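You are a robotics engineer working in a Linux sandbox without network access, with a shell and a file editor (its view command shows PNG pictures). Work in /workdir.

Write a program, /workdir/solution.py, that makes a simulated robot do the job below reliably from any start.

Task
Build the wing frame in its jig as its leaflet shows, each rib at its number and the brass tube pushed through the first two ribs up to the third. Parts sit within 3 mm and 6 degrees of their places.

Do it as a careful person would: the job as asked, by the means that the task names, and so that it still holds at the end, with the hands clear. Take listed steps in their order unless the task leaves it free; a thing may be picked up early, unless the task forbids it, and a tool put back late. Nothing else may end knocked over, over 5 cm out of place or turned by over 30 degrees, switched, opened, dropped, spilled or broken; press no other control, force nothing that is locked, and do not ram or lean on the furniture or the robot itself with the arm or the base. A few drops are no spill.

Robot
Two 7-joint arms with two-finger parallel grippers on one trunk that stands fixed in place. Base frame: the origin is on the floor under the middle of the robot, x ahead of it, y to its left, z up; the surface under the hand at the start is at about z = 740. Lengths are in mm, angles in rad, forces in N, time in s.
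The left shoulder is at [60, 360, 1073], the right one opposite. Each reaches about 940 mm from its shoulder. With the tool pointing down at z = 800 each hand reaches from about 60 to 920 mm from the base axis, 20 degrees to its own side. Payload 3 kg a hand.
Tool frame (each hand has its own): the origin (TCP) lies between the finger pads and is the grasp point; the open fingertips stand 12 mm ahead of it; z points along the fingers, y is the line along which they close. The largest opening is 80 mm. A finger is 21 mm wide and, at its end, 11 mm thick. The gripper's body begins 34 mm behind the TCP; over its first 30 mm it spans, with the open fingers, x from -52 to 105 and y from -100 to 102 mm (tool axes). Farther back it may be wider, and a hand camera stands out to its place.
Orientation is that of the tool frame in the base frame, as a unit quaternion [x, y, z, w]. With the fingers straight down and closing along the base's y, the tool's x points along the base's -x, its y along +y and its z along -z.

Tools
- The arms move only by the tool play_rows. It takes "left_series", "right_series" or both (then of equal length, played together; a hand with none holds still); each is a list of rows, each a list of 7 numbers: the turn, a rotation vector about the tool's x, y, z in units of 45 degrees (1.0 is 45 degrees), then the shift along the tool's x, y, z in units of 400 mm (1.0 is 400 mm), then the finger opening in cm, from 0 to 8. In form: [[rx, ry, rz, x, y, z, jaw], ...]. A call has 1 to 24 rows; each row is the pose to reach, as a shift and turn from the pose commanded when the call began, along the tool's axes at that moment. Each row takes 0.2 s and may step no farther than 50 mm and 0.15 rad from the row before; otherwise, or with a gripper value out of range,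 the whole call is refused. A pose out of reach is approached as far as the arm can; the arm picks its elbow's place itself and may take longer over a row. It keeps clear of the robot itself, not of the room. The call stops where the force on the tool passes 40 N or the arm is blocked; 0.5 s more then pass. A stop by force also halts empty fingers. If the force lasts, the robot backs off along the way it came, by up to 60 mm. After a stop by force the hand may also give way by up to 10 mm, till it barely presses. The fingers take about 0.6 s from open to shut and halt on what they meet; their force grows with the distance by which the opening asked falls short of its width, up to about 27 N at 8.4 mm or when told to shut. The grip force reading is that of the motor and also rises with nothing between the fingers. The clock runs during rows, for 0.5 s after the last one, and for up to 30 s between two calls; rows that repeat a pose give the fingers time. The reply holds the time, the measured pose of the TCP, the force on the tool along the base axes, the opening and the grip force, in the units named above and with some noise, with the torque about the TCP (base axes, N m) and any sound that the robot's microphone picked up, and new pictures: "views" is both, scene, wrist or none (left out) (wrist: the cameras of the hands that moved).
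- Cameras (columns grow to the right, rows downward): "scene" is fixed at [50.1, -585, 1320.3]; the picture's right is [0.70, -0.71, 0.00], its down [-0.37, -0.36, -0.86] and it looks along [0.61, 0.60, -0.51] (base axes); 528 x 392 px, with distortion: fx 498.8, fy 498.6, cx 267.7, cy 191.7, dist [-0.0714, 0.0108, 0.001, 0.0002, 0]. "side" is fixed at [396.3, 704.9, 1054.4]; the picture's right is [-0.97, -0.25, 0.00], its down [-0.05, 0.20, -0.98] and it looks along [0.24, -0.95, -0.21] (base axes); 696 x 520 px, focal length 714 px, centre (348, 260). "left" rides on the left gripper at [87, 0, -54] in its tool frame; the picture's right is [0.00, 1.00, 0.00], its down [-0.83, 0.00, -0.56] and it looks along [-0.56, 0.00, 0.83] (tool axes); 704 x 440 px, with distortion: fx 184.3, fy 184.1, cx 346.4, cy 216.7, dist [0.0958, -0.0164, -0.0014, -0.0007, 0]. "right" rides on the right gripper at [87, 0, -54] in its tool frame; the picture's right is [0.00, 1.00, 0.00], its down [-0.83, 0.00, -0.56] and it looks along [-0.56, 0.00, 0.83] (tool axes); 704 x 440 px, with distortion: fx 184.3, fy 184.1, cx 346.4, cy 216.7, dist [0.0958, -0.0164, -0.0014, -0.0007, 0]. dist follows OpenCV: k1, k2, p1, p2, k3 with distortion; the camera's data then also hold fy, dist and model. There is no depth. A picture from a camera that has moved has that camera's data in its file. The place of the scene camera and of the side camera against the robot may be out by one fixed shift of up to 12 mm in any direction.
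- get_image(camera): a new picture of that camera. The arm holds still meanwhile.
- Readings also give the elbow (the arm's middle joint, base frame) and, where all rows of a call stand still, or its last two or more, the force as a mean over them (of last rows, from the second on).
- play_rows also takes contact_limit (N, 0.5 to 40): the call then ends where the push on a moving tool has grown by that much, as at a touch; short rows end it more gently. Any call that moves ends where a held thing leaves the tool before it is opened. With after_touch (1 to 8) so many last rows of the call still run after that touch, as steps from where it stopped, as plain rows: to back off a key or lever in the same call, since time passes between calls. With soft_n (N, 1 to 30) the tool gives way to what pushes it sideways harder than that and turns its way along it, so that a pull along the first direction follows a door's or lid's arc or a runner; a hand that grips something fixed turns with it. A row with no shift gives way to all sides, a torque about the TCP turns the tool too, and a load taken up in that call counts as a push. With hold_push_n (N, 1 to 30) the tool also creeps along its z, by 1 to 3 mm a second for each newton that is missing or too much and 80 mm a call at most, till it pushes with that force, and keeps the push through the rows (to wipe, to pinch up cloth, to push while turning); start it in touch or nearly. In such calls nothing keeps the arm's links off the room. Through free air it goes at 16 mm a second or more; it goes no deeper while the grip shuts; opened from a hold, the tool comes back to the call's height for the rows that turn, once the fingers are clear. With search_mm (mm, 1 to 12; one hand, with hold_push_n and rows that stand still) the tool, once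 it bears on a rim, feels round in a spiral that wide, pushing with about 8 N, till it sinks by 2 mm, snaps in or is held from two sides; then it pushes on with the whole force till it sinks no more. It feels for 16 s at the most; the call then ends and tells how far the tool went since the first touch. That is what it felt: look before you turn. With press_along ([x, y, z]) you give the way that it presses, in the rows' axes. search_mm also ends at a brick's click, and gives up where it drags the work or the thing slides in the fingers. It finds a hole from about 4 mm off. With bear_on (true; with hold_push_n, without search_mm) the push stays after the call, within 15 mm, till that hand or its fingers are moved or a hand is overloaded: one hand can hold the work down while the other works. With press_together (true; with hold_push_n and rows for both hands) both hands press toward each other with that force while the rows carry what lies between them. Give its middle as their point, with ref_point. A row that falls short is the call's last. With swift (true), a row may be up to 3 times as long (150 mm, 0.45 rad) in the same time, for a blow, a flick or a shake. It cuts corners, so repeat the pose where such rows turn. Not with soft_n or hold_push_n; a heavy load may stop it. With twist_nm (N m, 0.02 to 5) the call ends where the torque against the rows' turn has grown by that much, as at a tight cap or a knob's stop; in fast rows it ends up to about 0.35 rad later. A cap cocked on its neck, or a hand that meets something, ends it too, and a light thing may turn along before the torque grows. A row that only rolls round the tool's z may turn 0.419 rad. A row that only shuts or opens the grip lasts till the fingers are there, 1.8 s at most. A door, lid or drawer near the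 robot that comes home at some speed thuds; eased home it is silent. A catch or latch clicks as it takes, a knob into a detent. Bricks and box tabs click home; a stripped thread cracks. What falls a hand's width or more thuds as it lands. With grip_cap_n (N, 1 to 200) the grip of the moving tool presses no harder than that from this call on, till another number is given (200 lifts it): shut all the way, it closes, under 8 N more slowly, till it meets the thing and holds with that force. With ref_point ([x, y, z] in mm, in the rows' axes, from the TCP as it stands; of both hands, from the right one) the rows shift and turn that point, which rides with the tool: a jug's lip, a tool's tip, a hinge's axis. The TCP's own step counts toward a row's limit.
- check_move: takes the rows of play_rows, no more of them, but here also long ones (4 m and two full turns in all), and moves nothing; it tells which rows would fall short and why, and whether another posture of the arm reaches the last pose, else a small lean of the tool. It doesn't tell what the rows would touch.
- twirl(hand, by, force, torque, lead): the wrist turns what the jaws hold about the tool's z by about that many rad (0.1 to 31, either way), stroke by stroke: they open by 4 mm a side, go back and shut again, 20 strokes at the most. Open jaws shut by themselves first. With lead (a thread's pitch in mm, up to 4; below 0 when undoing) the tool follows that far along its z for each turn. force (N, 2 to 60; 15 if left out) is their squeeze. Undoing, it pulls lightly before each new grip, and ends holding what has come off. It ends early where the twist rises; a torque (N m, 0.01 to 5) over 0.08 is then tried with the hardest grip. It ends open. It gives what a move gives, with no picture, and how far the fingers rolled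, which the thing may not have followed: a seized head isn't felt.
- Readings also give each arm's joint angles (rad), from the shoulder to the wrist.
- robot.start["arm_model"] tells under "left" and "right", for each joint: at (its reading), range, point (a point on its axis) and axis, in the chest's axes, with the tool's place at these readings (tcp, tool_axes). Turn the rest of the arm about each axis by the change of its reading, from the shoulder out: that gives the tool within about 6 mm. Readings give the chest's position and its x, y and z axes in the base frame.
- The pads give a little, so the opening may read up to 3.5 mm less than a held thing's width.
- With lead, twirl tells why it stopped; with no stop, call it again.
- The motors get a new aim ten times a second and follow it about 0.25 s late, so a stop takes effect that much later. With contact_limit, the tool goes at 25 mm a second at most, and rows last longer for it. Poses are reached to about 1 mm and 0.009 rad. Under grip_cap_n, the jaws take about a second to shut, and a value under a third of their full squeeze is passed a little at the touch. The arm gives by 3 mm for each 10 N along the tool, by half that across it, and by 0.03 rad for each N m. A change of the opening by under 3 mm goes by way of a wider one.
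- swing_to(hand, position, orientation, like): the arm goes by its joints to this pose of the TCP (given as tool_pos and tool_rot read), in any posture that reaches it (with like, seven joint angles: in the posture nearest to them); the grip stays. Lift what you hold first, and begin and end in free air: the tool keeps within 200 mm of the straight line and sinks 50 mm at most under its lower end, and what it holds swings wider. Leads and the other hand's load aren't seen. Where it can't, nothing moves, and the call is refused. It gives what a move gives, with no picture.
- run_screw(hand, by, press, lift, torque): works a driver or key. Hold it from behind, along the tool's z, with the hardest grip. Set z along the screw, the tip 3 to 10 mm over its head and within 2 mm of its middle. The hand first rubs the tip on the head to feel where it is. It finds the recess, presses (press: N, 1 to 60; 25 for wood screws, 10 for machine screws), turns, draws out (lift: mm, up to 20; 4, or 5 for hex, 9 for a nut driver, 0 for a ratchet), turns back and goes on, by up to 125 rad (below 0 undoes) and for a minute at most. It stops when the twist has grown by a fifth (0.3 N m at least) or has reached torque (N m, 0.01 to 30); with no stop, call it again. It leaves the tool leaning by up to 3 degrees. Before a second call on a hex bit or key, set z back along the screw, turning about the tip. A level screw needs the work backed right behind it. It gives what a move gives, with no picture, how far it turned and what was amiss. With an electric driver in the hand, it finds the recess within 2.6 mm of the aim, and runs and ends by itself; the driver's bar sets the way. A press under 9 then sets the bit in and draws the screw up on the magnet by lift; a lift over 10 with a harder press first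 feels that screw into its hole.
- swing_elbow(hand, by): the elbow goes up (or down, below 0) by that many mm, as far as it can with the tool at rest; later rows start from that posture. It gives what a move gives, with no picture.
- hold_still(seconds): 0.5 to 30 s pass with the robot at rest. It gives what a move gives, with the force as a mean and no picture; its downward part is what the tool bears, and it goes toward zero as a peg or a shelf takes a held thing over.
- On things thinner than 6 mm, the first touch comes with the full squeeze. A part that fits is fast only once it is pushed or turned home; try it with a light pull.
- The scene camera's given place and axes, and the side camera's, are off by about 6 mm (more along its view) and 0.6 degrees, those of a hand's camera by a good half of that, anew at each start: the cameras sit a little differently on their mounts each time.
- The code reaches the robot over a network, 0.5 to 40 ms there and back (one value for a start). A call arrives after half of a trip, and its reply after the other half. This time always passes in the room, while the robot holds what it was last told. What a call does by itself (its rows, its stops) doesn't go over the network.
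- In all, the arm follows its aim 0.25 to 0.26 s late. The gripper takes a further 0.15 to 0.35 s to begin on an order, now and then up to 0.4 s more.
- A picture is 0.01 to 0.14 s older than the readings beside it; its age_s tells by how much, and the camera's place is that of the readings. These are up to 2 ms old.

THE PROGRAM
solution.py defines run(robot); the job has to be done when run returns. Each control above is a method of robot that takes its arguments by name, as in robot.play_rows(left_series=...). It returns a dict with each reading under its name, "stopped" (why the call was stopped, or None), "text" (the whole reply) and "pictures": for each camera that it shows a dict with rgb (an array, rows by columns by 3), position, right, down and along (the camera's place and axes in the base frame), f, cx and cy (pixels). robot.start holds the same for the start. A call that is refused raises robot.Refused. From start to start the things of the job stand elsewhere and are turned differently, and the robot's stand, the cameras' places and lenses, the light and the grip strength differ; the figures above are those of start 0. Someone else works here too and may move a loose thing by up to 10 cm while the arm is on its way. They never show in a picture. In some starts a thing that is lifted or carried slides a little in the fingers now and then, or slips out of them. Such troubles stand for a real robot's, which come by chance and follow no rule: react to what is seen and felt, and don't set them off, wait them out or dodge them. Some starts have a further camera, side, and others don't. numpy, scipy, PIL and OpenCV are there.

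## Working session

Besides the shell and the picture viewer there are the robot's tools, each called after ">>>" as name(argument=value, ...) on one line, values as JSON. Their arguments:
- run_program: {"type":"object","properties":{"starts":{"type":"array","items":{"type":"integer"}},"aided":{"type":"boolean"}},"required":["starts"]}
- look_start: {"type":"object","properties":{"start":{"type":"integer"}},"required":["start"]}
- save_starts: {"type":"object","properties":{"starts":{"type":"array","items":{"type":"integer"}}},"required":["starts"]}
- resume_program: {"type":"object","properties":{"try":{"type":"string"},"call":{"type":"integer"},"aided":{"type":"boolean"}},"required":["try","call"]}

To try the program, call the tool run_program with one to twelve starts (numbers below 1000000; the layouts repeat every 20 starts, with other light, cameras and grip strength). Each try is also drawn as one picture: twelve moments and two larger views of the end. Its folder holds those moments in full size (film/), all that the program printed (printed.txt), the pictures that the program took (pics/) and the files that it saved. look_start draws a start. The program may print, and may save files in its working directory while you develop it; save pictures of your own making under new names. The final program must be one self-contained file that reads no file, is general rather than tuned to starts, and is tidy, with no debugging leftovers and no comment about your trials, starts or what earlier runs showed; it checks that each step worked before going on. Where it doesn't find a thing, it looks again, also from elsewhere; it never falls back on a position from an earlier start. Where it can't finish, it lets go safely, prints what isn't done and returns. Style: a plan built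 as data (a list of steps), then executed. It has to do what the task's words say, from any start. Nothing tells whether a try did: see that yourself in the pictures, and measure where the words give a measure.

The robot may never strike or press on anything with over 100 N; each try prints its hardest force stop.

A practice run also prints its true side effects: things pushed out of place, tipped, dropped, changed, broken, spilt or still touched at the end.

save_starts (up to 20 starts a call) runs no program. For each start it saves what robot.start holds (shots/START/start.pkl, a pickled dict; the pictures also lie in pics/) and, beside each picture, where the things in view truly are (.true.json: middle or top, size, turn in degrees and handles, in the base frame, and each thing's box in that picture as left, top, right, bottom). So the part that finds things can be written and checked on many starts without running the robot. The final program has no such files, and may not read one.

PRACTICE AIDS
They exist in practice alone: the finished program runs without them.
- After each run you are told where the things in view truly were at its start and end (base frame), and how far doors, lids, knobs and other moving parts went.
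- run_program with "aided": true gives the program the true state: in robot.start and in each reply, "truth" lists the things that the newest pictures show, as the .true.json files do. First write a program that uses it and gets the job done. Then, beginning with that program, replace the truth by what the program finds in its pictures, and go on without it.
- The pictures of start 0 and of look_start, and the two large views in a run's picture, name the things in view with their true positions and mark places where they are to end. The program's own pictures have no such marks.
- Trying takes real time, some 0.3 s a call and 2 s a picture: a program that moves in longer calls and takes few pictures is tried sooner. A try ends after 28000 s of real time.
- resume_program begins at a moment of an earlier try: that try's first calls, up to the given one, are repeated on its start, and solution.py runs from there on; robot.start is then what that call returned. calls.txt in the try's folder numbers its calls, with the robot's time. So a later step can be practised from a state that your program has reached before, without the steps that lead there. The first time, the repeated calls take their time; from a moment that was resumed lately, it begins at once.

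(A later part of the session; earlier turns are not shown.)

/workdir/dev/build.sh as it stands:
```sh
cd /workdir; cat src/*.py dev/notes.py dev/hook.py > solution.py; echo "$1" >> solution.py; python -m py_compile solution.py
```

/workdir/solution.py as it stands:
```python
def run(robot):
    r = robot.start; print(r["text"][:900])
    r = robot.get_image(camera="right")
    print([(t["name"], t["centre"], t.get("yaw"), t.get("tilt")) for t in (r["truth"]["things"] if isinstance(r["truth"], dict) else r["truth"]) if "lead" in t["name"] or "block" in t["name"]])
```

```bash
cd /workdir; cat src/g_steps* src/h_plan*
```

```text
# ---------------------------------------------------------------- handling the parts

NUDGED = (2.0, 2.0, 0.5, 0.05, 0.05, 1.0)
SLID = (0.5, 0.3, 5.0, 0.2, 0.3, 0.2)
SWUNG = (0.5, 0.3, 3.0, 0.2, 5.0, 0.2)
SWAYED = (2.0, 2.0, 2.0, 8.0, 5.0, 5.0)
IN_PLACE = (2.0, 2.0, 4.0, 1.5, 3.0, 2.0)
# Where else to try, in mm to two sides, when a part does not go in at once.
POKES = ((0, 0), (-1, 0), (1, 0), (0, 1), (0, -1), (-2, 0), (2, 0), (0, 2), (0, -2))
HOLE_POKES = ((0, 0), (0, 1), (0, -1), (-1, 0), (1, 0), (0, 2), (0, -2), (-1, 1.3), (1, 1.3), (-1, -1.3), (1, -1.3),
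              (-2, 0), (2, 0), (0, 3), (0, -3))
# Where a strip's cradle nearest to the tip lies, from the strip's middle.
LAST_CRADLE = -103.0
# How far the tube stands out beyond its place when it meets ribs 1 and 2.
AT_FIRST_RIB, AT_SECOND_RIB = 88.0, 44.0
# The fingers that feed the tube have room up to this far from the middle of its place.
LET_GO_AT = 59.5


def close_views(bench, hand, part, tool, count=3):
    """Pictures from above a pose of the tool and from both sides of it, and of a strip's ends."""
    spots = [moved(tool @ pose((-20, aside, 0)), up * UP)
             for up, asides in ((70, (60, -60, 0)), (120, (-110, 110, 30, -30))) for aside in asides]
    views = bench.look_from(hand, spots + overlooks(part.middle), count)
    if not views:
        raise Setback(f"the {part.name} cannot be seen from near")
    if part.kind == "strip":
        for end in (-STRIP_HALF, STRIP_HALF):
            shift = apply(part.pose, (end, 0, 0)) - apply(tool, (CAMERA[0], 0, 0))
            views += bench.look_from(hand, [moved(tool, shift * (1, 1, 0) + (-back, 0, up))
                                            for back, up in ((40, 70), (80, 90), (130, 130))], 1)
    return views


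def study(bench, part, hand, tool):
    """Takes a close look at the part and its neighbours."""
    views, expected = close_views(bench, hand, part, tool), part.pose
    if bench.fit_loose(views, part, [expected]) < 0.7:
        bench.spot(views, part, [expected], 12, np.arange(-12, 13, 2) if part.kind in ("block", "tube") else [0], 3)
        if part.kind == "rib" or bench.fit_loose(views, part, [part.pose]) < 0.6:
            part.tumbled = part.kind != "block"
            raise Setback(f"the {part.name} is not where it was")
    for other in bench.known(part, bench.leaflet, bench.jig, *bench.built):
        if distance(part.shape, part.pose, other.bulk, other.pose, 25) < 25:
            bench.fit(views, other, other.slack)


def last_look(bench, hand, part):
    """Makes sure that the part, as far as the hand can see it, is still there."""
    view, seen, others = hand.look(), replace(part), bench.known(part)
    share = fit([view], seen, LYING, others)
    note("last look", part.name, share, len(outline_samples(view, part, others)[0]), inverse(part.pose) @ seen.pose)
    if len(outline_samples(view, part, others)[0]) > 15 and (share < 0.4 or np.linalg.norm((seen.pose - part.pose)[:3, 3]) > 4):
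        raise Setback(f"the {part.name} has moved")


def shove(bench, part, push):
    hand, start = push.hand, push.start
    bench.travel(hand, moved(start, 35 * UP), push.opening)
    last_look(bench, hand, part)
    bench.tried.append(start)
    hand.settle_on(moved(start, (7 if push.on_top else 14) * UP))
    touched = hand.feel(moved(start, -3 * push.on_top * UP), 2.0, 1.0)
    amiss = (hand.tool - start)[2, 3] > 3 or push.on_top and not touched
    note("shove down", touched, (hand.tool - start)[:3, 3], hand.force)
    if not amiss:
        if push.on_top:
            hand.drag(push.shift)
        else:
            if not touched:
                hand.settle_on(start)
            hand.feel(moved(hand.aim, push.shift), 6.0, 2.0)
        note("shoved", (hand.tool - start)[:3, 3], push.shift, hand.force)
        gone = (hand.tool - start)[:3, 3] * (1, 1, 0)
        part.pose = moved(part.pose, gone - 2 * unit(gone))
    hand.go(moved(hand.aim, 4 * UP), hand.aim @ pose((0, 0, -40)))
    if amiss:
        raise Setback(f"the fingers did not get to the {part.name}")


def make_room(bench, strip):
    """Pulls a strip toward the front of the stick holder as far as there is room; tells whether there was any."""
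    shifts = free_shifts(bench, strip, forward(strip), 1, 14) if strip.pose is not None else []
    push = choose_push(bench, strip, shifts[-2]) if len(shifts) > 5 else None
    if push:
        shove(bench, strip, push)
    return bool(push)


def grasp(part, grip):
    """Feels its way to the part from 25 mm off and shuts the fingers on it."""
    hand, tool = grip.hand, grip.tool
    before = tool @ pose((0, 0, -25))
    hand.settle_on(before)
    if hand.feel(tool, 2.5, 1.5) and (inverse(tool) @ hand.tool)[2, 3] < -2.5:
        note("blocked", inverse(tool) @ hand.tool, hand.force)
        hand.go(before)
        raise Setback(f"the fingers met something beside the {part.name}")
    hand.settle_on(tool)
    if part.tumbled:
        hand.feel(hand.aim @ pose((0, 0, 1.2)), 1.5, 0.5)
    hand.set_jaw(0, grip_cap_n=HANDLING[part.kind].force)
    middle = (inverse(grip.hold)[0, 3], 0, part.shape.high[2] / 2)
    offset = apply(inverse(hand.tool) @ part.pose, middle) - apply(grip.hold, middle)
    note("gripped", part.name, hand.gap, grip.width, offset, hand.force)
    if not max(0.7, grip.width - 4) < hand.gap < grip.width + 1.5:
        hand.set_jaw(round(grip.opening))
        hand.go(before)
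        raise Setback(f"the fingers missed the {part.name}")
    hand.load, hand.hold, hand.origin = part, moved(grip.hold, offset * (1, 0, 1)), part.pose


def pick(bench, part, grip):
    hand = grip.hand
    bench.travel(hand, moved(grip.tool @ pose((0, 0, -25)), 15 * UP), round(grip.opening))
    last_look(bench, hand, part)
    grasp(part, grip)
    hand.go(moved(hand.aim, 35 * UP), step=10.0)


def measure_hold(bench, hand, views):
    """Finds how the held part lies in the fingers, between which it may have swung."""
    part = hand.load
    starts = [hand.tool @ pose(y=swing) @ hand.hold for swing in (0, 10, -10, 22, -22)]
    share = bench.best_fit(views, part, starts, SWAYED, (8, 4, 2), starts[0], 200)
    note("MEASURED", part.name, share, inverse(starts[0]) @ part.pose)
    if share < 0.4:
        part.pose = starts[0]
        raise Setback(f"the {part.name} cannot be made out in the hand")
    hand.hold = inverse(hand.tool) @ part.pose


def hand_over(bench, giver, grip, place):
    """Has the other hand take the held part at the place, if the arms can do that; tells whether they did."""
    part, taker, opening = giver.load, grip.hand, grip.width + RECEIVE
    bench.park(taker)
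    if not giver.can_go(place @ inverse(giver.hold)):
        return False
    bench.travel(giver, place @ inverse(giver.hold))
    if not taker.can_go(*(place @ inverse(grip.hold) @ pose((0, 0, -back)) for back in (150, 0))):
        return False
    note("handover", describe(grip, None), grip.makeshift, place @ inverse(giver.hold), place @ inverse(grip.hold))
    views = [giver.look()]
    for back in (150, 80):
        bench.travel(taker, part.pose @ inverse(grip.hold) @ pose((0, 0, -back)), opening)
        views.append(taker.look())
    measure_hold(bench, giver, views)
    if not meeting(Grip(giver, giver.hold, giver.gap), grip, 5):
        return False
    try:
        grasp(part, replace(grip, tool=part.pose @ inverse(grip.hold), opening=opening))
        giver.load = taker.origin = None
        giver.set_jaw(giver.gap + 12)
    finally:
        empty = giver if taker.load else taker
        empty.go(empty.aim @ pose((0, 0, -90)), step=15.0)
    return True


def regrip(bench, grip, rungs):
    """Passes a part from hand to hand till it is no longer held by a makeshift grip; gives the grip it ends in."""
    giver = grip.hand
    for _ in range(6):
        if not grip.makeshift:
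            return grip
        grip = next((taken for taken, place in handovers(giver, rungs) if hand_over(bench, giver, taken, place)), None)
        if not grip:
            break
        giver = grip.hand
    raise Setback(f"the hands find no way to turn the {giver.load.name}")


def let_go(hand):
    hand.load = None
    hand.set_jaw(hand.gap + 1 + RELEASE)
    hand.go(moved(hand.aim, 35 * UP), step=10.0)


def lower(bench, hand, place):
    """Brings the held part down till it touches; gives how far above the place that is."""
    tool = place @ inverse(hand.hold)
    bench.travel(hand, moved(tool, 40 * UP))
    hand.settle_on(moved(tool, 24 * UP))
    hand.feel(moved(tool, -1.5 * UP), 1.5, 1.5)
    note("lowered", inverse(tool) @ hand.tool, hand.force)
    return (hand.tool - tool)[2, 3]


def fetch(bench, part, stations):
    """Gets the part into a hand that can take it to the stations; gives that hand."""
    if part.pose is None:
        raise Setback(f"the {part.name} was not found")
    for _ in range(6):
        route = choose_route(bench, part, stations)
        if route:
            study(bench, part, route.grip.hand, moved(route.grip.tool, (part.pose - route.source)[:3, 3]))
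            route = choose_route(bench, part, stations)
        if not route:
            strips = [other for other in bench.known(part, *bench.built) if other.kind == "strip"
                      and distance(part.shape, part.pose, other.shape, other.pose, 60) < 60]
            if not any(make_room(bench, strip) for strip in sorted(strips, key=lambda strip: strip.middle[0])):
                raise Setback(f"there is no room to grip the {part.name}")
            continue
        if route.push:
            shove(bench, part, route.push)
            continue
        part.pose = route.source
        pick(bench, part, route.grip)
        grip = regrip(bench, route.grip, route.rungs)
        part.tumbled = False
        if grip.rest is None:
            return grip.hand
        if lower(bench, grip.hand, grip.rest) > 4:
            raise Setback(f"the {part.name} could not be set down")
        let_go(grip.hand)
        part.pose = grip.rest
    raise Setback(f"the {part.name} could not be brought into reach")


def check_hold(bench, hand):
    """Looks at the jig, and at whether the held part has slid in the fingers; tells whether it has."""
    view, part = hand.look(), hand.load
    if bench.fit([view], bench.jig, NUDGED) < 0.6:
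        raise Setback("the jig is not where it was")
    seen, swings = replace(part), part.kind == "tube"
    share = fit([view], seen, SWUNG if swings else SLID, bench.known(part), (9, 6, 3, 2))
    slide = twist(untwist(inverse(part.pose) @ seen.pose) * (0, 0, 1, 0, swings, 0))
    sunk = apply(slide, part.shape.ends)[:, 2]
    note("HOLD", part.name, share, sunk, hand.gap)
    if share > 0.6 and sunk.min() < -1.5 or share > 0.8 and swings and sunk.max() > 2.5:
        part.pose, hand.hold = part.pose @ slide, hand.hold @ slide
        return True
    return False


def slope_of(strip):
    """The angle at which a strip lies on its last cradle with its root end just over the stop."""
    return np.degrees((strip.stop + 2) / (STRIP_HALF - LAST_CRADLE))


def landing(bench, part):
    """Where a part is set down. A strip lands tip end first and short of the tip block, which is easily tipped."""
    if part.kind != "strip":
        return bench.home(part)
    return bench.home(part) @ pose((LAST_CRADLE + 4, 0, 0), y=-slope_of(part)) @ pose((-LAST_CRADLE, 0, 0))


def slides_in(bench, hand):
    """Slides the landed strip up to the tip block, then lays its root end down; tells whether it met the block."""
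    strip = hand.load
    way, slope = -bench.home(strip)[:3, 0], slope_of(strip)
    hand.play([moved(hand.aim, (1.4 + np.radians(slope) * (STRIP_HALF + LAST_CRADLE)) * UP)] * 2)
    met = hand.press(way, 2.5, 9)
    tip = strip.pose @ pose((-STRIP_HALF, 0, 0))
    note("slid", met, inverse(bench.home(strip)) @ tip, hand.force @ bench.home(strip)[:3, :3])
    if met:
        hand.bear(hand.path(hand.aim, tip @ pose(y=slope) @ inverse(tip) @ hand.aim, 1.0, ease=False), way, 2.0)
        note("levelled", inverse(bench.home(strip)) @ strip.pose, hand.force @ bench.home(strip)[:3, :3])
        hand.press(-UP, 4.5, 6)
        note("pressed", inverse(bench.home(strip)) @ strip.pose, hand.force @ bench.home(strip)[:3, :3])
    return met


def seat(bench, hand):
    """Presses the held part into its place, feeling round for the way in if it catches."""
    part = hand.load
    bench.travel(hand, moved(landing(bench, part) @ inverse(hand.hold), 32 * UP))
    check_hold(bench, hand)
    goal = landing(bench, part)
    entry = next((up for up in range(8, 26) if bench.fits(part.shape, moved(goal, up * UP), 3.0, part)), 26)
    for along, across in (poke for poke in POKES if part.kind != "strip" or not poke[0]):
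        start = moved(goal @ pose((along, across, 0)), entry * UP) @ inverse(hand.hold)
        hand.settle_on(start)
        hand.press(-UP, 4.5, entry + 3)
        note("poke", along, across, entry, inverse(goal) @ part.pose, hand.force @ goal[:3, :3])
        if (start - hand.tool)[2, 3] > entry - 3.2 and (part.kind != "strip" or slides_in(bench, hand)):
            return let_go(hand)
        hand.go(moved(hand.aim, (start - hand.tool)[2, 3] * UP), step=10.0)
    raise Setback(f"the {part.name} does not go into its place")


def thread(bench, hand):
    """Feeds the held tube through ribs 1 and 2 as far as the fingers have room."""
    tube = hand.load

    def tool_at(out, first=(0, 0), second=(0, 0)):
        """The tool's pose when the tube aims this far beside and above the two holes."""
        aside, up = np.subtract(first, second) / (AT_FIRST_RIB - AT_SECOND_RIB)
        line = twist((AT_FIRST_RIB - TUBE_HALF, first[0], first[1] + 0.2, 0, -up, aside))
        return bench.home(tube) @ line @ pose((out - AT_FIRST_RIB + TUBE_HALF, 0, 0)) @ inverse(hand.hold)

    def enters(face, end, *aims):
        for _ in range(3):
            if not hand.feel(tool_at(face + 3, *aims), 3.5, 1.5):
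                hand.settle_on(tool_at(face + 3, *aims))
                stopped = hand.feel(tool_at(end, *aims), 2.0, 0.6)
                note("fed", face, aims, stopped, inverse(bench.home(tube)) @ tube.pose, hand.force)
                return not stopped
            note("rubs", inverse(bench.home(tube)) @ tube.pose, hand.force)
        return False

    def first_hole():
        """Where the tube has to aim to enter rib 1. The search starts anew when the tube has slid in the fingers."""
        pokes = iter(HOLE_POKES)
        for _ in range(2 * len(HOLE_POKES)):
            hand.go(tool_at(AT_FIRST_RIB + 8), step=12)
            if check_hold(bench, hand):
                pokes = iter(HOLE_POKES)
                hand.go(tool_at(AT_FIRST_RIB + 8), step=6)
            poke = next(pokes, None)
            if poke is None or enters(AT_FIRST_RIB, AT_FIRST_RIB - 6, poke, poke):
                return poke
            hand.go(tool_at(AT_FIRST_RIB + 8, poke, poke), step=6)
        return None

    bench.travel(hand, moved(tool_at(AT_FIRST_RIB + 8), 30 * UP))
    check_hold(bench, hand)
    last = LET_GO_AT - inverse(hand.hold)[0, 3]
    try:
        first = first_hole()
        if first is None or not any(enters(AT_SECOND_RIB, last, first, np.add(first, poke)) for poke in HOLE_POKES):
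            raise Setback("the tube does not go through the ribs")
    except Setback:
        hand.go(moved(hand.aim, (tool_at(AT_FIRST_RIB + 8) - hand.aim)[:3, 3] * (1, 1, 0)), step=3)
        raise
    let_go(hand)


def push_home(bench, tube):
    """Pushes the tube's end with shut fingers till its other end is at rib 3; gives the hand that did it."""
    def tool_at(out, flip):
        return bench.home(tube) @ tool_pose((TUBE_HALF + 10.9 + out, 0, 6.5), flip)

    def spare(hand, flip):
        return min(hand.spare_reach(tool_at(out, flip)) for out in (0, AT_SECOND_RIB + 10))

    hand, flip = max(itertools.product(bench.hands, (0, 180)), key=lambda choice: spare(*choice))
    out = (inverse(bench.home(tube)) @ tube.pose)[0, 3]
    bench.travel(hand, moved(tool_at(out + 9, flip), 30 * UP), 0)
    hand.go(tool_at(out + 9, flip), step=12)
    hand.settle_on(tool_at(out + 7, flip))
    for end, limit in ((3, 3.0), (0.3, 1.5)):
        hand.feel(tool_at(min(out, end), flip), limit, 1.0)
        note("pushed", inverse(bench.home(tube)) @ hand.tool, hand.force)
    out = (hand.tool - tool_at(0, flip))[:3, 3] @ bench.home(tube)[:3, 0]
    tube.pose = bench.home(tube) @ pose((out, 0, 0))
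    hand.go(tool_at(out + 8, flip), moved(tool_at(out + 8, flip), 35 * UP), step=10)
    return hand


def is_in_place(bench, views, part):
    """Measures where the part is; it is in place if its ends are near enough to theirs."""
    share = bench.fit(views, part, IN_PLACE)
    off = inverse(bench.home(part)) @ part.pose
    miss = np.abs(apply(off, part.shape.ends) - part.shape.ends).max(0)
    note("PLACED", part.name, share, off, miss)
    return share > 0.6 and np.all(miss < (3.5, 2.5, 2.5))


def confirm(bench, hand, part):
    views = close_views(bench, hand, part, moved(hand.aim, -42 * UP), 2)
    bench.fit(views, bench.jig, NUDGED)
    if not is_in_place(bench, views, part):
        raise Setback(f"the {part.name} is not in its place")
    bench.built.append(part)
    part.pose = bench.home(part)


# ---------------------------------------------------------------- the plan

def look_around(bench):
    if not bench.calibrated:
        bench.survey()


def lay(bench, name, aside=None):
    """Lays a part in its place in the jig, after pulling the strip aside that would be in its way."""
    part = bench.things[name]
    if aside:
        make_room(bench, bench.things[aside])
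    hand = fetch(bench, part, [bench.home(part), landing(bench, part)])
    seat(bench, hand)
    confirm(bench, hand, part)


def join(bench, name):
    """Feeds the tube into ribs 1 and 2, unless it is in them already, and pushes it home."""
    tube = bench.things[name]
    if tube.pose is None or np.any(np.abs(inverse(bench.home(tube)) @ tube.pose)[:3, 3] > (AT_SECOND_RIB, 3, 3)):
        stations = [bench.home(tube) @ pose((out, 0, 0)) for out in (AT_SECOND_RIB - 2, AT_FIRST_RIB + 8)]
        thread(bench, fetch(bench, tube, stations))
    confirm(bench, push_home(bench, tube), tube)


def inspect(bench):
    """Looks over the finished frame from three sides."""
    views = []
    for y in (130, 20, -90):
        views += bench.look_from(bench.hands[0], [bench.jig.pose @ pose((0, y, 0)) @ camera_pose(*view) for view in JIG_VIEWS[1:4]])
    bench.fit(views, bench.jig, NUDGED)
    amiss = [part.name for part in bench.built if not is_in_place(bench, views, part)]
    if amiss:
        raise Setback("not in place: " + ", ".join(amiss))


@dataclass(frozen=True)
class Step:
    words: str
    action: object
    arguments: tuple = ()


PLAN = [
    Step("find the jig and the parts", look_around),
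    Step("set the tip block on its pins", lay, ("tip block",)),
    Step("lay the lower spar", lay, ("lower spar",)),
    Step("lay the leading edge", lay, ("leading edge",)),
    Step("lay the trailing edge", lay, ("trailing edge", "upper spar")),
    *(Step(f"stand rib {number} at its number", lay, (f"rib {number}",)) for number in range(1, 8)),
    Step("lay the upper spar", lay, ("upper spar",)),
    Step("push the tube through ribs 1 and 2 up to rib 3", join, ("tube",)),
    Step("check the whole frame", inspect),
]
TRIES = 6


def empty_hands(bench):
    """Puts whatever the hands still hold back where it came from, or on the mat."""
    for hand in bench.hands:
        if hand.load:
            hand.set_jaw(0)
            if hand.gap > 1:
                lower(bench, hand, free_spot(bench, hand) if hand.origin is None else hand.origin)
                let_go(hand)
            hand.load = None


def carry_out(bench, step):
    """Tries the step, and again after a fresh look at everything; tells whether it worked."""
    for attempt in range(TRIES):
        try:
            if attempt:
                stand_clear(bench)
                bench.survey()
            note("STEP", step.words, attempt)
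            step.action(bench, *step.arguments)
            return True
        except Exception as trouble:
            note("SETBACK", trouble, "" if isinstance(trouble, Setback) else traceback.format_exc())
            print(f"{step.words}: {trouble}")
    return False


def stand_clear(bench):
    """Lets go and takes both hands away from the work."""
    for action in (empty_hands, *(functools.partial(Bench.park, hand=hand) for hand in bench.hands)):
        try:
            action(bench)
        except Exception as trouble:
            print(f"standing clear: {trouble}")


def run(robot):
    bench = Bench(robot)
    undone = list(itertools.dropwhile(lambda step: carry_out(bench, step), PLAN))
    stand_clear(bench)
    print("Not done: " + "; ".join(step.words for step in undone) if undone else "The wing frame is built.")
```

```bash
cd /workdir; cat dev/hook.py dev/notes.py dev/log.sh dev/ed.py dev/sh.py; cat dev/t54.py
```

```text
import pickle, traceback
SEEN = {}; BENCH = []
ALIAS = {"wing jig": "jig", "brass joiner tube": "tube", **{o + " rib": f"rib {k + 1}" for k, o in enumerate("first second third fourth fifth sixth seventh".split())}}
def watch(truth):
    truth = truth["things"] if isinstance(truth, dict) else truth
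    B = BENCH[0]
    for t in truth:
        if "centre" not in t: continue
        name = ALIAS.get(t["name"], t["name"].replace("balsa ", "")); c = np.array(t["centre"], float)
        mid = lambda th: apply(th.pose, (th.shape.low + th.shape.high) / 2)
        if name == "spruce spar":
            if B.things["lower spar"].pose is None or B.things["upper spar"].pose is None: continue
            name = min(("lower spar", "upper spar"), key=lambda n: np.linalg.norm(mid(B.things[n]) - c))
        th = B.things.get(name); old = SEEN.get(name); new = np.r_[c, t.get("yaw", 0), t.get("tilt", 0)]
        held = any(h.load is th for h in B.hands) and th is not None
        if held: note("T-held", name, (c - mid(th)) @ th.pose[:3, :3], new[3:])
        elif old is not None and (np.linalg.norm(old[:3] - c) > 2.5 or abs(old[4] - new[4]) > 2): note("T-moved", name, old, new)
        else:
            if old is not None: continue
        SEEN[name] = new
class Spy:
    def __init__(self, robot): self.r = robot; self.start = robot.start; self.Refused = robot.Refused
    def __getattr__(self, name):
        f = getattr(self.r, name)
        def g(**k):
            CALLS[0] += 1
            rep = f(**k)
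            if rep.get("stopped") and "as much as was asked" not in rep["stopped"]: note("stopped", rep["stopped"])
            if "sound" in rep["text"].lower() or "heard" in rep["text"].lower(): note("SOUND", [l for l in rep["text"].split("\n") if "sound" in l.lower() or "heard" in l.lower()])
            if rep.get("truth") and name == "get_image":
                try: watch(rep["truth"])
                except Exception as e: note("watch failed", e)
            return rep
        return g
def save(bench, tag):
    st = dict(poses={n: t.pose for n, t in bench.things.items()}, built=[t.name for t in bench.built], calls=CALLS[0], mat=bench.mat,
              hands=[dict(aim=h.aim, tool=h.tool, gap=h.gap, jaw=h.jaw, mount_error=h.mount_error, hold=h.hold, origin=h.origin, load=h.load and h.load.name) for h in bench.hands])
    pickle.dump(st, open("state_%d.pkl" % CALLS[0], "wb")); note("STATE", tag)
def restore(robot, path):
    st = pickle.load(open(path, "rb")); spy = Spy(robot)
    spy.start = {f'{s}_{k}': v for s in ('left', 'right') for k, v in dict(tool_pos=[0, 0, 0], tool_rot=[0, 1, 0, 0], finger_gap=80, ft_force=[0, 0, 0], **{"joint angles": [0, 0, 0, 2.3, 0, 0.9, 0]}).items()}
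    bench = Bench(spy); CALLS[0] = st["calls"]; bench.calibrated = True
    bench.mat = st.get("mat", box((500, 998), (-450, st["poses"]["jig"][1, 3] + 413), (740,)))
    for n, p in st["poses"].items(): bench.things[n].pose = p
    bench.built = [bench.things[n] for n in st["built"]]
    for h, d in zip(bench.hands, st["hands"]):
        h.__dict__.update(d); h.load = d["load"] and bench.things[d["load"]]
    return bench
_seat = seat
def seat(bench, hand):
    save(bench, "seat " + hand.load.name); return _seat(bench, hand)
_carry_out = carry_out
def carry_out(bench, step):
    if step.arguments and bench.things[step.arguments[0]] in bench.built: return True
    if bench.calibrated: save(bench, step.words)
    return _carry_out(bench, step)
RESUME = None; main = None
def run(robot):
    bench = restore(robot, RESUME) if RESUME else Bench(Spy(robot))
    BENCH.append(bench)
    if main:
        try:
            if not RESUME: bench.survey()
            main(bench)
        except Exception: note(traceback.format_exc())
        return
    undone = list(itertools.dropwhile(lambda step: carry_out(bench, step), PLAN))
    stand_clear(bench)
    note("UNDONE", [s.words for s in undone]); print("UNDONE", len(undone))


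import warnings; warnings.filterwarnings("ignore", "Gimbal")
import time as _time
_T0 = _time.time()
def _fmt(a):
    if isinstance(a, np.ndarray) and a.shape == (4, 4):
        return "[%.2f %.2f %.2f | %.2f %.2f %.2f]" % (*a[:3, 3], *Rotation.from_matrix(a[:3, :3]).as_euler("ZYX", degrees=True)[::-1])
    if isinstance(a, (np.ndarray, list, tuple)):
        return "(" + " ".join(_fmt(b) for b in a) + ")"
    if isinstance(a, (float, np.floating)):
        return "%.2f" % a
    return str(a)
LOG = open("log.txt", "w")
QUIET = set()
def note(*a):
    if str(a[0]) not in QUIET:
        print("%4.0f #%d" % (_time.time() - _T0, CALLS[0]), *map(_fmt, a), file=LOG, flush=True)
CALLS = [0]
def describe(g, source):
    e = Rotation.from_matrix((inverse(g.hold) @ DOWN)[:3, :3]).as_euler('ZYX', degrees=True); r = 0 if source is None else np.degrees(np.linalg.norm(untwist(inverse(source) @ g.tool @ g.hold)[3:]))
    if g.makeshift or abs(e[2]) > 1: return '%s MAKESHIFT %s w%.1f r%.0f o%.0f c%.0f' % (g.hand.side[0].upper(), _fmt(inverse(g.hold) @ DOWN), g.width, r, g.opening, g.cost)
    return '%s%s x%.0f z%.1f l%.0f r%.0f o%.0f c%.0f%s' % (g.hand.side[0].upper(), 'f' if abs(e[0]) > 90 else '', *inverse(g.hold)[[0, 2], 3], -e[1], r, g.opening, g.cost, '' if g.rest is None else ' REST')
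def describe_push(p):
    e = Rotation.from_matrix((p.start @ DOWN)[:3, :3]).as_euler('ZYX', degrees=True)
    return '%s:%s y%.0f l%.0f by(%.0f %.0f)' % ('drag' if p.on_top else 'rake', p.hand.side[0].upper(), e[0], -e[1], *p.shift[:2])
QUIET.add("fit?")
def dump(bench, part, views, near, rough):
    import pickle
    if not os.path.exists("log.txt") or os.getcwd().endswith("/dev"): return
    vs = lambda l: [dict({k: v for k, v in w.__dict__.items() if k not in ("hand", "classes", "rgb")}, rgb=w.rgb.astype(np.uint8), side=w.hand.side) for w in l]
    pickle.dump(dict(part=part.name, last=part.last_pose, rough=rough, views=vs(views), near=vs(near), truth=SEEN.get(part.name), mat=bench.mat,
                     poses={n: t.pose for n, t in bench.things.items()}, built=[t.name for t in bench.built], tumbled=[t.name for t in bench.things.values() if t.tumbled],
                     hands=[dict(aim=h.aim, tool=h.tool, gap=h.gap, jaw=h.jaw, mount_error=h.mount_error, hold=None, origin=None, load=None) for h in bench.hands]), open("hunt_%d.pkl" % CALLS[0], "wb"))
import os
# usage: log.sh run [pattern to drop]
cut -c1-${W:-170} /workdir/runs/$1*/log.txt | grep -v -E "^ *[0-9]+ #[0-9]+ (${2:-spot|fit|face})"
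def sub(f,a,b,n=1):
    import glob
    f=glob.glob('/workdir/src/'+f+'_*.py')[0] if len(f)==1 else f
    s=open(f).read(); assert a in s,(f,a); open(f,'w').write(s.replace(a,b) if n==0 else s.replace(a,b,n))
def cut(f,a,b,new):
    import glob
    f=glob.glob('/workdir/src/'+f+'_*.py')[0] if len(f)==1 else f
    s=open(f).read(); i=s.index(a); j=s.index(b,i+1) if b else len(s); open(f,'w').write(s[:i]+new+s[j:])
import sys,glob
from off import *
run=sys.argv[1]; ims=[]; sc=float(os.environ.get('SC',1)); crop=eval(os.environ.get('CROP','None'))
for n in sys.argv[3:]:
    f=glob.glob(f'{run}/pics/{int(n):03d}_*.png')[0]; im=np.array(Image.open(f).convert('RGB'))
    if crop: im=im[crop[1]:crop[3],crop[0]:crop[2]]
    im=cv2.resize((255*(im/255.)**0.8).astype(np.uint8),None,fx=sc,fy=sc,interpolation=cv2.INTER_CUBIC); cv2.putText(im,n,(5,20),0,.7,(255,255,0),2); ims.append(im)
grid(ims,int(sys.argv[2]))
import warnings; warnings.simplefilter('ignore')
from layouts import *
import ik
S=mod('abcdefg'); pose=S.pose
S.note=lambda *a: None
rng=np.random.default_rng(int(sys.argv[1]))
arms={s:ik.Arm(s) for s in ('left','right')}
def feas(h,*stops):
    a=arms[h.side]; q,_,_=a.track(a.at,h.path(a.T,h.aim,60,ease=False)); tools=[]
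    for s,e in zip((h.aim,*stops),stops): tools+=h.path(s,e,60,ease=False)
    return a.track(q,tools)[1]
for nm,roll in (('rib 1',90),('rib 1',-90),('rib 7',90),('rib 7',-90),('rib 4',90),('tip block',180),('tip block',90),('upper spar',0),('upper spar',90),('leading edge',-90),('trailing edge',0),('trailing edge',180),('tube',0)):
    B=bench(S,int(rng.integers(20))); p=B.things[nm]; p.tumbled=True
    for h in B.hands: h.aim=h.tool=h.rest
    for _ in range(5000):
        L=pose((rng.uniform(420,750),rng.uniform(-200,250),0),z=rng.uniform(0,360),x=roll); L[2,3]=740-S.apply(L,p.shape.corners)[:,2].min()
        if B.fits(p.shape,S.moved(L,2*S.UP),15,p): break
    p.pose=L; home=B.home(p); st=[home,S.landing(B,p)] if nm!='tube' else [home@pose((x,0,0)) for x in (42,96)]
    t=time.time(); r=S.choose_route(B,p,st); txt='%s %d (%.0f %.0f) %.1fs '%(nm,roll,*L[:2,3],time.time()-t)
    if not r: print(txt,'NONE'); continue
    print(txt,S.describe(r.grip,r.source), r.push and S.describe_push(r.push)); g=r.grip; goals=S.proper_grips(B,p,st); h=g.hand; h.aim=h.tool=S.moved(g.tool,35*S.UP)
    while g.makeshift:
        h=g.hand; h.load,h.hold,h.gap=p,g.hold,g.width-1; t=time.time()
        w=next(S.handovers(h,r.rungs),None)
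        if not w: print('   no handover'); break
        g,place=w; a,b=place@S.inverse(h.hold),place@S.inverse(g.hold)
        print('    ->',S.describe(g,None),'%.1fs'%(time.time()-t),'z',a[:3,2],b[:3,2],'margins %.2f %.2f'%(feas(h,a),feas(g.hand,b@pose((0,0,-150)),b)))
        h.load=None; h.aim=h.tool=h.rest; g.hand.aim=g.hand.tool=b
```

```bash
cd /workdir; sh dev/build.sh ''; cd dev; timeout 560 python t54.py 0 2>&1 | cut -c1-200
```

```text
rib 1 90 (714 220) 5.1s  L MAKESHIFT [19.38 11.00 9.84 | 90.00 0.00 180.00] w19.7 r0 o32 c35 None
    -> R MAKESHIFT [-29.70 0.00 10.15 | 180.00 -45.00 180.00] w4.0 r0 o0 c3 0.0s z [ 0.   -0.64 -0.76] [-0.38  0.71 -0.6 ] margins 0.70 0.98
    -> Lf x20 z19.5 l0 r0 o0 c4 0.0s z [-0.35  0.92 -0.15] [-0.35 -0.92 -0.15] margins 1.00 0.83
rib 1 -90 (470 3) 5.1s  L MAKESHIFT [-2.16 -11.00 10.15 | 90.00 0.00 -0.00] w20.3 r0 o32 c34 None
    -> R MAKESHIFT [70.05 0.00 10.15 | 180.00 -45.00 -0.00] w4.0 r0 o0 c7 0.0s z [ 0.   -0.64 -0.76] [-0.38  0.71 -0.6 ] margins 0.67 0.99
    -> L x20 z19.5 l0 r0 o0 c0 0.0s z [-0.35  0.92 -0.15] [-0.35 -0.92 -0.15] margins 1.01 0.83
rib 7 90 (437 -18) 4.5s  R MAKESHIFT [0.24 11.00 10.15 | -90.00 0.00 0.00] w20.3 r0 o32 c33 None
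    -> L MAKESHIFT [54.00 -0.00 10.15 | 0.00 -90.00 180.00] w4.0 r0 o0 c5 0.0s z [ 0.    0.58 -0.82] [-0.71 -0.58 -0.41] margins 0.68 0.88
    -> R x20 z19.5 l0 r0 o0 c0 0.0s z [-0.61 -0.71 -0.35] [-0.61  0.71 -0.35] margins 1.11 0.91
rib 7 -90 (748 227) 8.1s  L MAKESHIFT [0.24 -11.00 10.15 | 90.00 0.00 -0.00] w20.3 r0 o32 c33 None
    -> R MAKESHIFT [54.00 -0.00 10.15 | 0.00 -90.00 180.00] w4.0 r0 o0 c5 0.0s z [ 0.   -0.58 -0.82] [-0.71  0.58 -0.41] margins 0.70 0.88
    -> L x20 z19.5 l0 r0 o0 c0 0.0s z [-0.61  0.71 -0.35] [-0.61 -0.71 -0.35] margins 1.13 0.91
rib 4 90 (557 131) 7.3s  L MAKESHIFT [-0.96 11.00 10.15 | -90.00 0.00 0.00] w20.3 r0 o32 c41 None
    -> R MAKESHIFT [56.05 0.00 10.15 | 0.00 45.00 0.00] w4.0 r0 o0 c6 0.0s z [ 0.   -0.64 -0.76] [-0.38  0.71 -0.6 ] margins 0.69 0.98
    -> L MAKESHIFT [-23.70 0.00 10.15 | 180.00 0.00 -0.00] w4.0 r0 o0 c2 0.0s z [-0.35  0.92 -0.15] [-0.35 -0.92 -0.15] margins 1.03 0.81
    -> R x20 z19.5 l0 r0 o0 c0 0.0s z [-0. -1. -0.] [0. 1. 0.] margins 0.71 0.71
tip block 180 (736 217) 33.7s  L MAKESHIFT [-23.58 -0.05 -0.00 | 180.00 0.00 0.00] w30.1 r0 o42 c20 None
    -> R x10 z15.0 l0 r0 o0 c8 0.0s z [ 0. -1.  0.] [0. 1. 0.] margins 0.73 0.70
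tip block 90 (502 -136) 110.9s  R MAKESHIFT [39.70 15.00 4.56 | 90.00 0.00 180.00] w9.1 r0 o21 c22 None
    -> Lf x-24 z18.0 l-24 r0 o0 c31 REST 0.0s z [ 0.    0.67 -0.74] [-0.21 -0.72 -0.66] margins 0.54 0.94
upper spar 0 (449 242) 3.2s  R x-0 z13.4 l0 r0 o20 c10 None
upper spar 90 (460 220) 12.3s  L MAKESHIFT [-0.00 10.00 3.00 | -90.00 0.00 0.00] w6.0 r0 o18 c20 None
    -> R x76 z9.5 l-8 r0 o0 c10 0.0s z [ 0.   -0.7  -0.72] [-0.07  0.72 -0.69] margins 0.44 0.86
leading edge -90 (529 225) 17.1s  R MAKESHIFT [-0.00 -10.00 5.00 | 90.00 0.00 -0.00] w10.0 r0 o22 c28 None
    -> L MAKESHIFT [141.00 0.00 5.00 | 0.00 45.00 0.00] w8.0 r0 o0 c14 0.0s z [ 0.    0.64 -0.76] [-0.38 -0.71 -0.6 ] margins 0.57 1.00
    -> R x-56 z9.5 l0 r0 o0 c0 0.0s z [-0.59 -0.19 -0.79] [ 0.14 -0.08 -0.99] margins 0.95 0.56
trailing edge 0 (484 225) 2.3s  R x-27 z12.9 l0 r0 o28 c13 None
trailing edge 180 (448 62) 3.9s  L MAKESHIFT [-0.00 -0.00 -7.40 | 180.00 0.00 0.00] w16.0 r0 o28 c22 None
    -> R x-56 z9.5 l0 r0 o0 c0 0.0s z [ 0. -1.  0.] [0. 1. 0.] margins 0.67 0.59
tube 0 (444 152) 2.3s  R x18 z9.0 l0 r0 o20 c11 None
```

>>> run_program(starts=[76,68,46,81], aided=true)

```text
start 76: the program ran to its end; ended at 2438 s after 1615 calls; force stops 0; side effects: none; picture: runs/039_start76/film.png
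truly, at the start (base frame, mm): wing jig middle [639.0, -220.0, 763.0], turned -90.0 degrees; first rib middle [675.0, 54.0, 762.0], turned -1.0 degrees; second rib middle [771.0, 51.0, 762.0], turned -1.0 degrees; third rib middle [611.0, 51.0, 762.0], turned -1.0 degrees; fourth rib middle [707.0, 47.0, 762.0], turned -1.0 degrees; fifth rib middle [579.0, 47.0, 762.0], turned -1.0 degrees; sixth rib middle [739.0, 43.0, 762.0], turned -1.0 degrees; seventh rib middle [643.0, 42.0, 762.0], turned -1.0 degrees; spruce spar middle [800.0, -220.0, 761.0], turned -90.0 degrees; spruce spar middle [823.0, -220.0, 761.0], turned -90.0 degrees; balsa leading edge middle [846.0, -220.0, 763.0], turned -90.0 degrees; balsa trailing edge middle [873.0, -220.0, 761.0], turned -90.0 degrees; brass joiner tube middle [755.0, -282.0, 744.0], turned 86.0 degrees; balsa tip block middle [842.0, 1.0, 750.0], turned -10.0 degrees; rib holder middle [675.0, 39.0, 749.0], turned -1.0 degrees; brass nose weight middle [580.0, -520.0, 752.0], turned -90.0 degrees
truly, at the end (base frame, mm): wing jig middle [639.0, -227.0, 763.0], turned -91.0 degrees; first rib middle [618.0, -73.0, 779.0], turned 113.0 degrees; second rib middle [635.0, -111.0, 777.0], turned -91.0 degrees; third rib middle [633.0, -155.0, 777.0], turned -91.0 degrees; fourth rib middle [630.0, -199.0, 777.0], turned -91.0 degrees; fifth rib middle [627.0, -243.0, 777.0], turned -91.0 degrees; sixth rib middle [624.0, -287.0, 777.0], turned -91.0 degrees; seventh rib middle [623.0, -330.0, 778.0], turned -91.0 degrees; spruce spar middle [600.0, -201.0, 793.0], turned -88.0 degrees; spruce spar middle [606.0, -210.0, 770.0], turned -91.0 degrees; balsa leading edge middle [571.0, -208.0, 772.0], turned -88.0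 degrees; balsa trailing edge middle [691.0, -211.0, 770.0], turned -99.0 degrees; brass joiner tube middle [754.0, -334.0, 744.0], turned 85.0 degrees; balsa tip block middle [624.0, -373.0, 777.0], turned -90.0 degrees; brass nose weight middle [580.0, -520.0, 752.0], turned -90.0 degrees; yellow flight battery middle [655.0, -520.0, 752.0], turned -86.0 degrees
truly, parts that move: brown mailer lid turns from 90 (shut) to 0 (open) degrees: -0 at the start, -0 to -0 on the way, -0 at the end; brown mailer back wall turns from 90 (shut) to 0 (open) degrees: -0 at the start, -0 to -0 on the way, -0 at the end; brown mailer right back ear turns from 90 (shut) to 0 (open) degrees: 0 at the start, 0 to 0 on the way, 0 at the end
push the tube through ribs 1 and 2 up to rib 3: the jig is not where it was
push the tube through ribs 1 and 2 up to rib 3: the right hand fell short
push the tube through ribs 1 and 2 up to rib 3: the right hand fell short
push the tube through ribs 1 and 2 up to rib 3: the tube does not go through the ribs
push the tube through ribs 1 and 2 up to rib 3: the tube does not go through the ribs
push the tube through ribs 1 and 2 up to rib 3: the tube does not go through the ribs
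UNDONE 2

start 68: the program ran to its end; ended at 1433 s after 912 calls; force stops 0; side effects: none; picture: runs/039_start68/film.png
truly, at the start (base frame, mm): wing jig middle [589.0, -120.0, 763.0], turned -90.0 degrees; first rib middle [614.0, 204.0, 762.0], turned 4.0 degrees; second rib middle [710.0, 208.0, 762.0], turned 4.0 degrees; third rib middle [551.0, 196.0, 762.0], turned 4.0 degrees; fourth rib middle [647.0, 200.0, 762.0], turned 4.0 degrees; fifth rib middle [519.0, 189.0, 762.0], turned 4.0 degrees; sixth rib middle [679.0, 198.0, 762.0], turned 4.0 degrees; seventh rib middle [583.0, 190.0, 762.0], turned 4.0 degrees; spruce spar middle [741.0, -101.0, 761.0], turned -90.0 degrees; spruce spar middle [764.0, -101.0, 761.0], turned -90.0 degrees; balsa leading edge middle [787.0, -101.0, 763.0], turned -90.0 degrees; balsa trailing edge middle [814.0, -101.0, 761.0], turned -90.0 degrees; brass joiner tube middle [718.0, -80.0, 760.0], turned 87.0 degrees; balsa tip block middle [793.0, 183.0, 750.0], turned 3.0 degrees; rib holder middle [615.0, 189.0, 749.0], turned 4.0 degrees; yellow flight battery middle [605.0, -420.0, 752.0], turned -86.0 degrees
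truly, at the end (base frame, mm): wing jig middle [589.0, -120.0, 763.0], turned -90.0 degrees; first rib middle [585.0, 29.0, 776.0], turned 90.0 degrees; second rib middle [586.0, -5.0, 779.0], turned -86.0 degrees; third rib middle [581.0, -48.0, 777.0], turned -90.0 degrees; fourth rib middle [579.0, -92.0, 777.0], turned -90.0 degrees; fifth rib middle [576.0, -136.0, 777.0], turned -90.0 degrees; sixth rib middle [574.0, -180.0, 777.0], turned -90.0 degrees; seventh rib middle [572.0, -224.0, 777.0], turned -90.0 degrees; spruce spar middle [554.0, -104.0, 791.0], turned -90.0 degrees; spruce spar middle [555.0, -103.0, 770.0], turned -90.0 degrees; balsa leading edge middle [521.0, -102.0, 772.0], turned -88.0 degrees; balsa trailing edge middle [640.0, -102.0, 770.0], turned -98.0 degrees; brass joiner tube middle [718.0, -80.0, 760.0], turned 87.0 degrees; balsa tip block middle [576.0, -266.0, 777.0], turned -89.0 degrees; green outer wing middle [530.0, -563.0, 763.0], turned -90.0 degrees; brown mailer right lid wing middle [585.0, 540.0, 741.0], turned to 0.0 degrees (shut 90.0, open 0.0)
truly, parts that move: brown mailer right lid wing turns from 90 (shut) to 0 (open) degrees: 0 at the start, 0 to 0 on the way, 0 at the end; brown mailer lid turns from 90 (shut) to 0 (open) degrees: -0 at the start, -0 to -0 on the way, -0 at the end
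stand rib 7 at its number: the rib 7 is not in its place
lay the upper spar: the upper spar is not in its place
lay the upper spar: there is no room to grip the upper spar
lay the upper spar: there is no room to grip the upper spar
lay the upper spar: there is no room to grip the upper spar
lay the upper spar: there is no room to grip the upper spar
lay the upper spar: there is no room to grip the upper spar
UNDONE 3

start 46: the program ran to its end; ended at 1250 s after 827 calls; force stops 0; side effects: none; picture: runs/039_start46/film.png
truly, at the start (base frame, mm): wing jig middle [539.0, -70.0, 763.0], turned -90.0 degrees; first rib middle [549.0, 253.0, 762.0], turned 1.0 degrees; second rib middle [645.0, 252.0, 762.0], turned 1.0 degrees; third rib middle [485.0, 247.0, 762.0], turned 1.0 degrees; fourth rib middle [581.0, 247.0, 762.0], turned 1.0 degrees; fifth rib middle [453.0, 243.0, 762.0], turned 1.0 degrees; sixth rib middle [613.0, 244.0, 762.0], turned 1.0 degrees; seventh rib middle [517.0, 240.0, 762.0], turned 1.0 degrees; spruce spar middle [691.0, -52.0, 761.0], turned -92.0 degrees; spruce spar middle [714.0, -53.0, 761.0], turned -92.0 degrees; balsa leading edge middle [737.0, -54.0, 763.0], turned -92.0 degrees; balsa trailing edge middle [764.0, -55.0, 761.0], turned -92.0 degrees; brass joiner tube middle [668.0, -51.0, 762.0], turned -92.0 degrees; balsa tip block middle [720.0, 199.0, 750.0], turned -17.0 degrees; rib holder middle [550.0, 238.0, 749.0], turned 1.0 degrees; stick holder middle [716.0, -53.0, 751.0], turned -92.0 degrees
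truly, at the end (base frame, mm): wing jig middle [539.0, -70.0, 763.0], turned -90.0 degrees; first rib middle [534.0, 90.0, 777.0], turned -90.0 degrees; second rib middle [533.0, 46.0, 777.0], turned -90.0 degrees; third rib middle [531.0, 2.0, 777.0], turned -90.0 degrees; fourth rib middle [529.0, -42.0, 777.0], turned -90.0 degrees; fifth rib middle [527.0, -86.0, 777.0], turned -90.0 degrees; sixth rib middle [525.0, -130.0, 777.0], turned -90.0 degrees; seventh rib middle [523.0, -174.0, 777.0], turned -90.0 degrees; spruce spar middle [505.0, -54.0, 784.0], turned -90.0 degrees; spruce spar middle [505.0, -53.0, 770.0], turned -90.0 degrees; balsa leading edge middle [471.0, -53.0, 772.0], turned -87.0 degrees; balsa trailing edge middle [590.0, -54.0, 770.0], turned -98.0 degrees; brass joiner tube middle [527.0, 55.0, 775.0], turned -90.0 degrees; balsa tip block middle [526.0, -216.0, 777.0], turned -90.0 degrees; grey motor pod middle [704.0, -505.0, 775.0], turned -90.0 degrees; blue fin middle [709.0, -585.0, 782.0], turned -90.0 degrees
truly, parts that move: brown mailer right lid wing turns from 90 (shut) to 0 (open) degrees: 0 at the start, 0 to 0 on the way, 0 at the end
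UNDONE 0

start 81: the program ran to its end; ended at 2539 s after 1510 calls; force stops 0; side effects: none; picture: runs/039_start81/film.png
truly, at the start (base frame, mm): wing jig middle [639.0, -70.0, 763.0], turned -90.0 degrees; first rib middle [638.0, 231.0, 762.0], turned -8.0 degrees; second rib middle [733.0, 216.0, 762.0], turned -8.0 degrees; third rib middle [574.0, 236.0, 762.0], turned -8.0 degrees; fourth rib middle [669.0, 221.0, 762.0], turned -8.0 degrees; fifth rib middle [542.0, 237.0, 762.0], turned -8.0 degrees; sixth rib middle [700.0, 212.0, 762.0], turned -8.0 degrees; seventh rib middle [605.0, 224.0, 762.0], turned -8.0 degrees; spruce spar middle [800.0, -70.0, 761.0], turned -90.0 degrees; spruce spar middle [823.0, -70.0, 761.0], turned -90.0 degrees; balsa leading edge middle [846.0, -70.0, 763.0], turned -90.0 degrees; balsa trailing edge middle [873.0, -70.0, 761.0], turned -90.0 degrees; brass joiner tube middle [755.0, -15.0, 744.0], turned 91.0 degrees; balsa tip block middle [823.0, 250.0, 750.0], turned 17.0 degrees; rib holder middle [636.0, 216.0, 749.0], turned -8.0 degrees; brass nose weight middle [580.0, -370.0, 752.0], turned -90.0 degrees
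truly, at the end (base frame, mm): wing jig middle [639.0, -70.0, 763.0], turned -90.0 degrees; first rib middle [635.0, 68.0, 777.0], turned -89.0 degrees; second rib middle [633.0, 39.0, 777.0], turned 92.0 degrees; third rib middle [631.0, 2.0, 777.0], turned -90.0 degrees; fourth rib middle [629.0, -42.0, 777.0], turned -90.0 degrees; fifth rib middle [627.0, -86.0, 777.0], turned -90.0 degrees; sixth rib middle [625.0, -130.0, 777.0], turned -90.0 degrees; seventh rib middle [623.0, -174.0, 777.0], turned -90.0 degrees; spruce spar middle [605.0, -54.0, 784.0], turned -90.0 degrees; spruce spar middle [605.0, -53.0, 770.0], turned -90.0 degrees; balsa leading edge middle [570.0, -52.0, 772.0], turned -87.0 degrees; balsa trailing edge middle [690.0, -54.0, 770.0], turned -98.0 degrees; brass joiner tube middle [626.0, 109.0, 764.0], turned 89.0 degrees; balsa tip block middle [626.0, -216.0, 777.0], turned -90.0 degrees; green outer wing middle [580.0, -513.0, 763.0], turned -90.0 degrees; green wing's holder middle [580.0, -525.0, 749.0], turned -90.0 degrees
truly, parts that move: brown mailer right lid wing turns from 90 (shut) to 0 (open) degrees: 0 at the start, 0 to 0 on the way, 0 at the end; brown mailer right back ear turns from 90 (shut) to 0 (open) degrees: 0 at the start, 0 to 0 on the way, 0 at the end
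lay the upper spar: the upper spar does not go into its place
push the tube through ribs 1 and 2 up to rib 3: the tube is not in its place
push the tube through ribs 1 and 2 up to rib 3: the tube is not in its place
push the tube through ribs 1 and 2 up to rib 3: the tube is not in its place
push the tube through ribs 1 and 2 up to rib 3: the tube is not in its place
push the tube through ribs 1 and 2 up to rib 3: the tube is not in its place
push the tube through ribs 1 and 2 up to rib 3: the tube is not in its place
UNDONE 2
```

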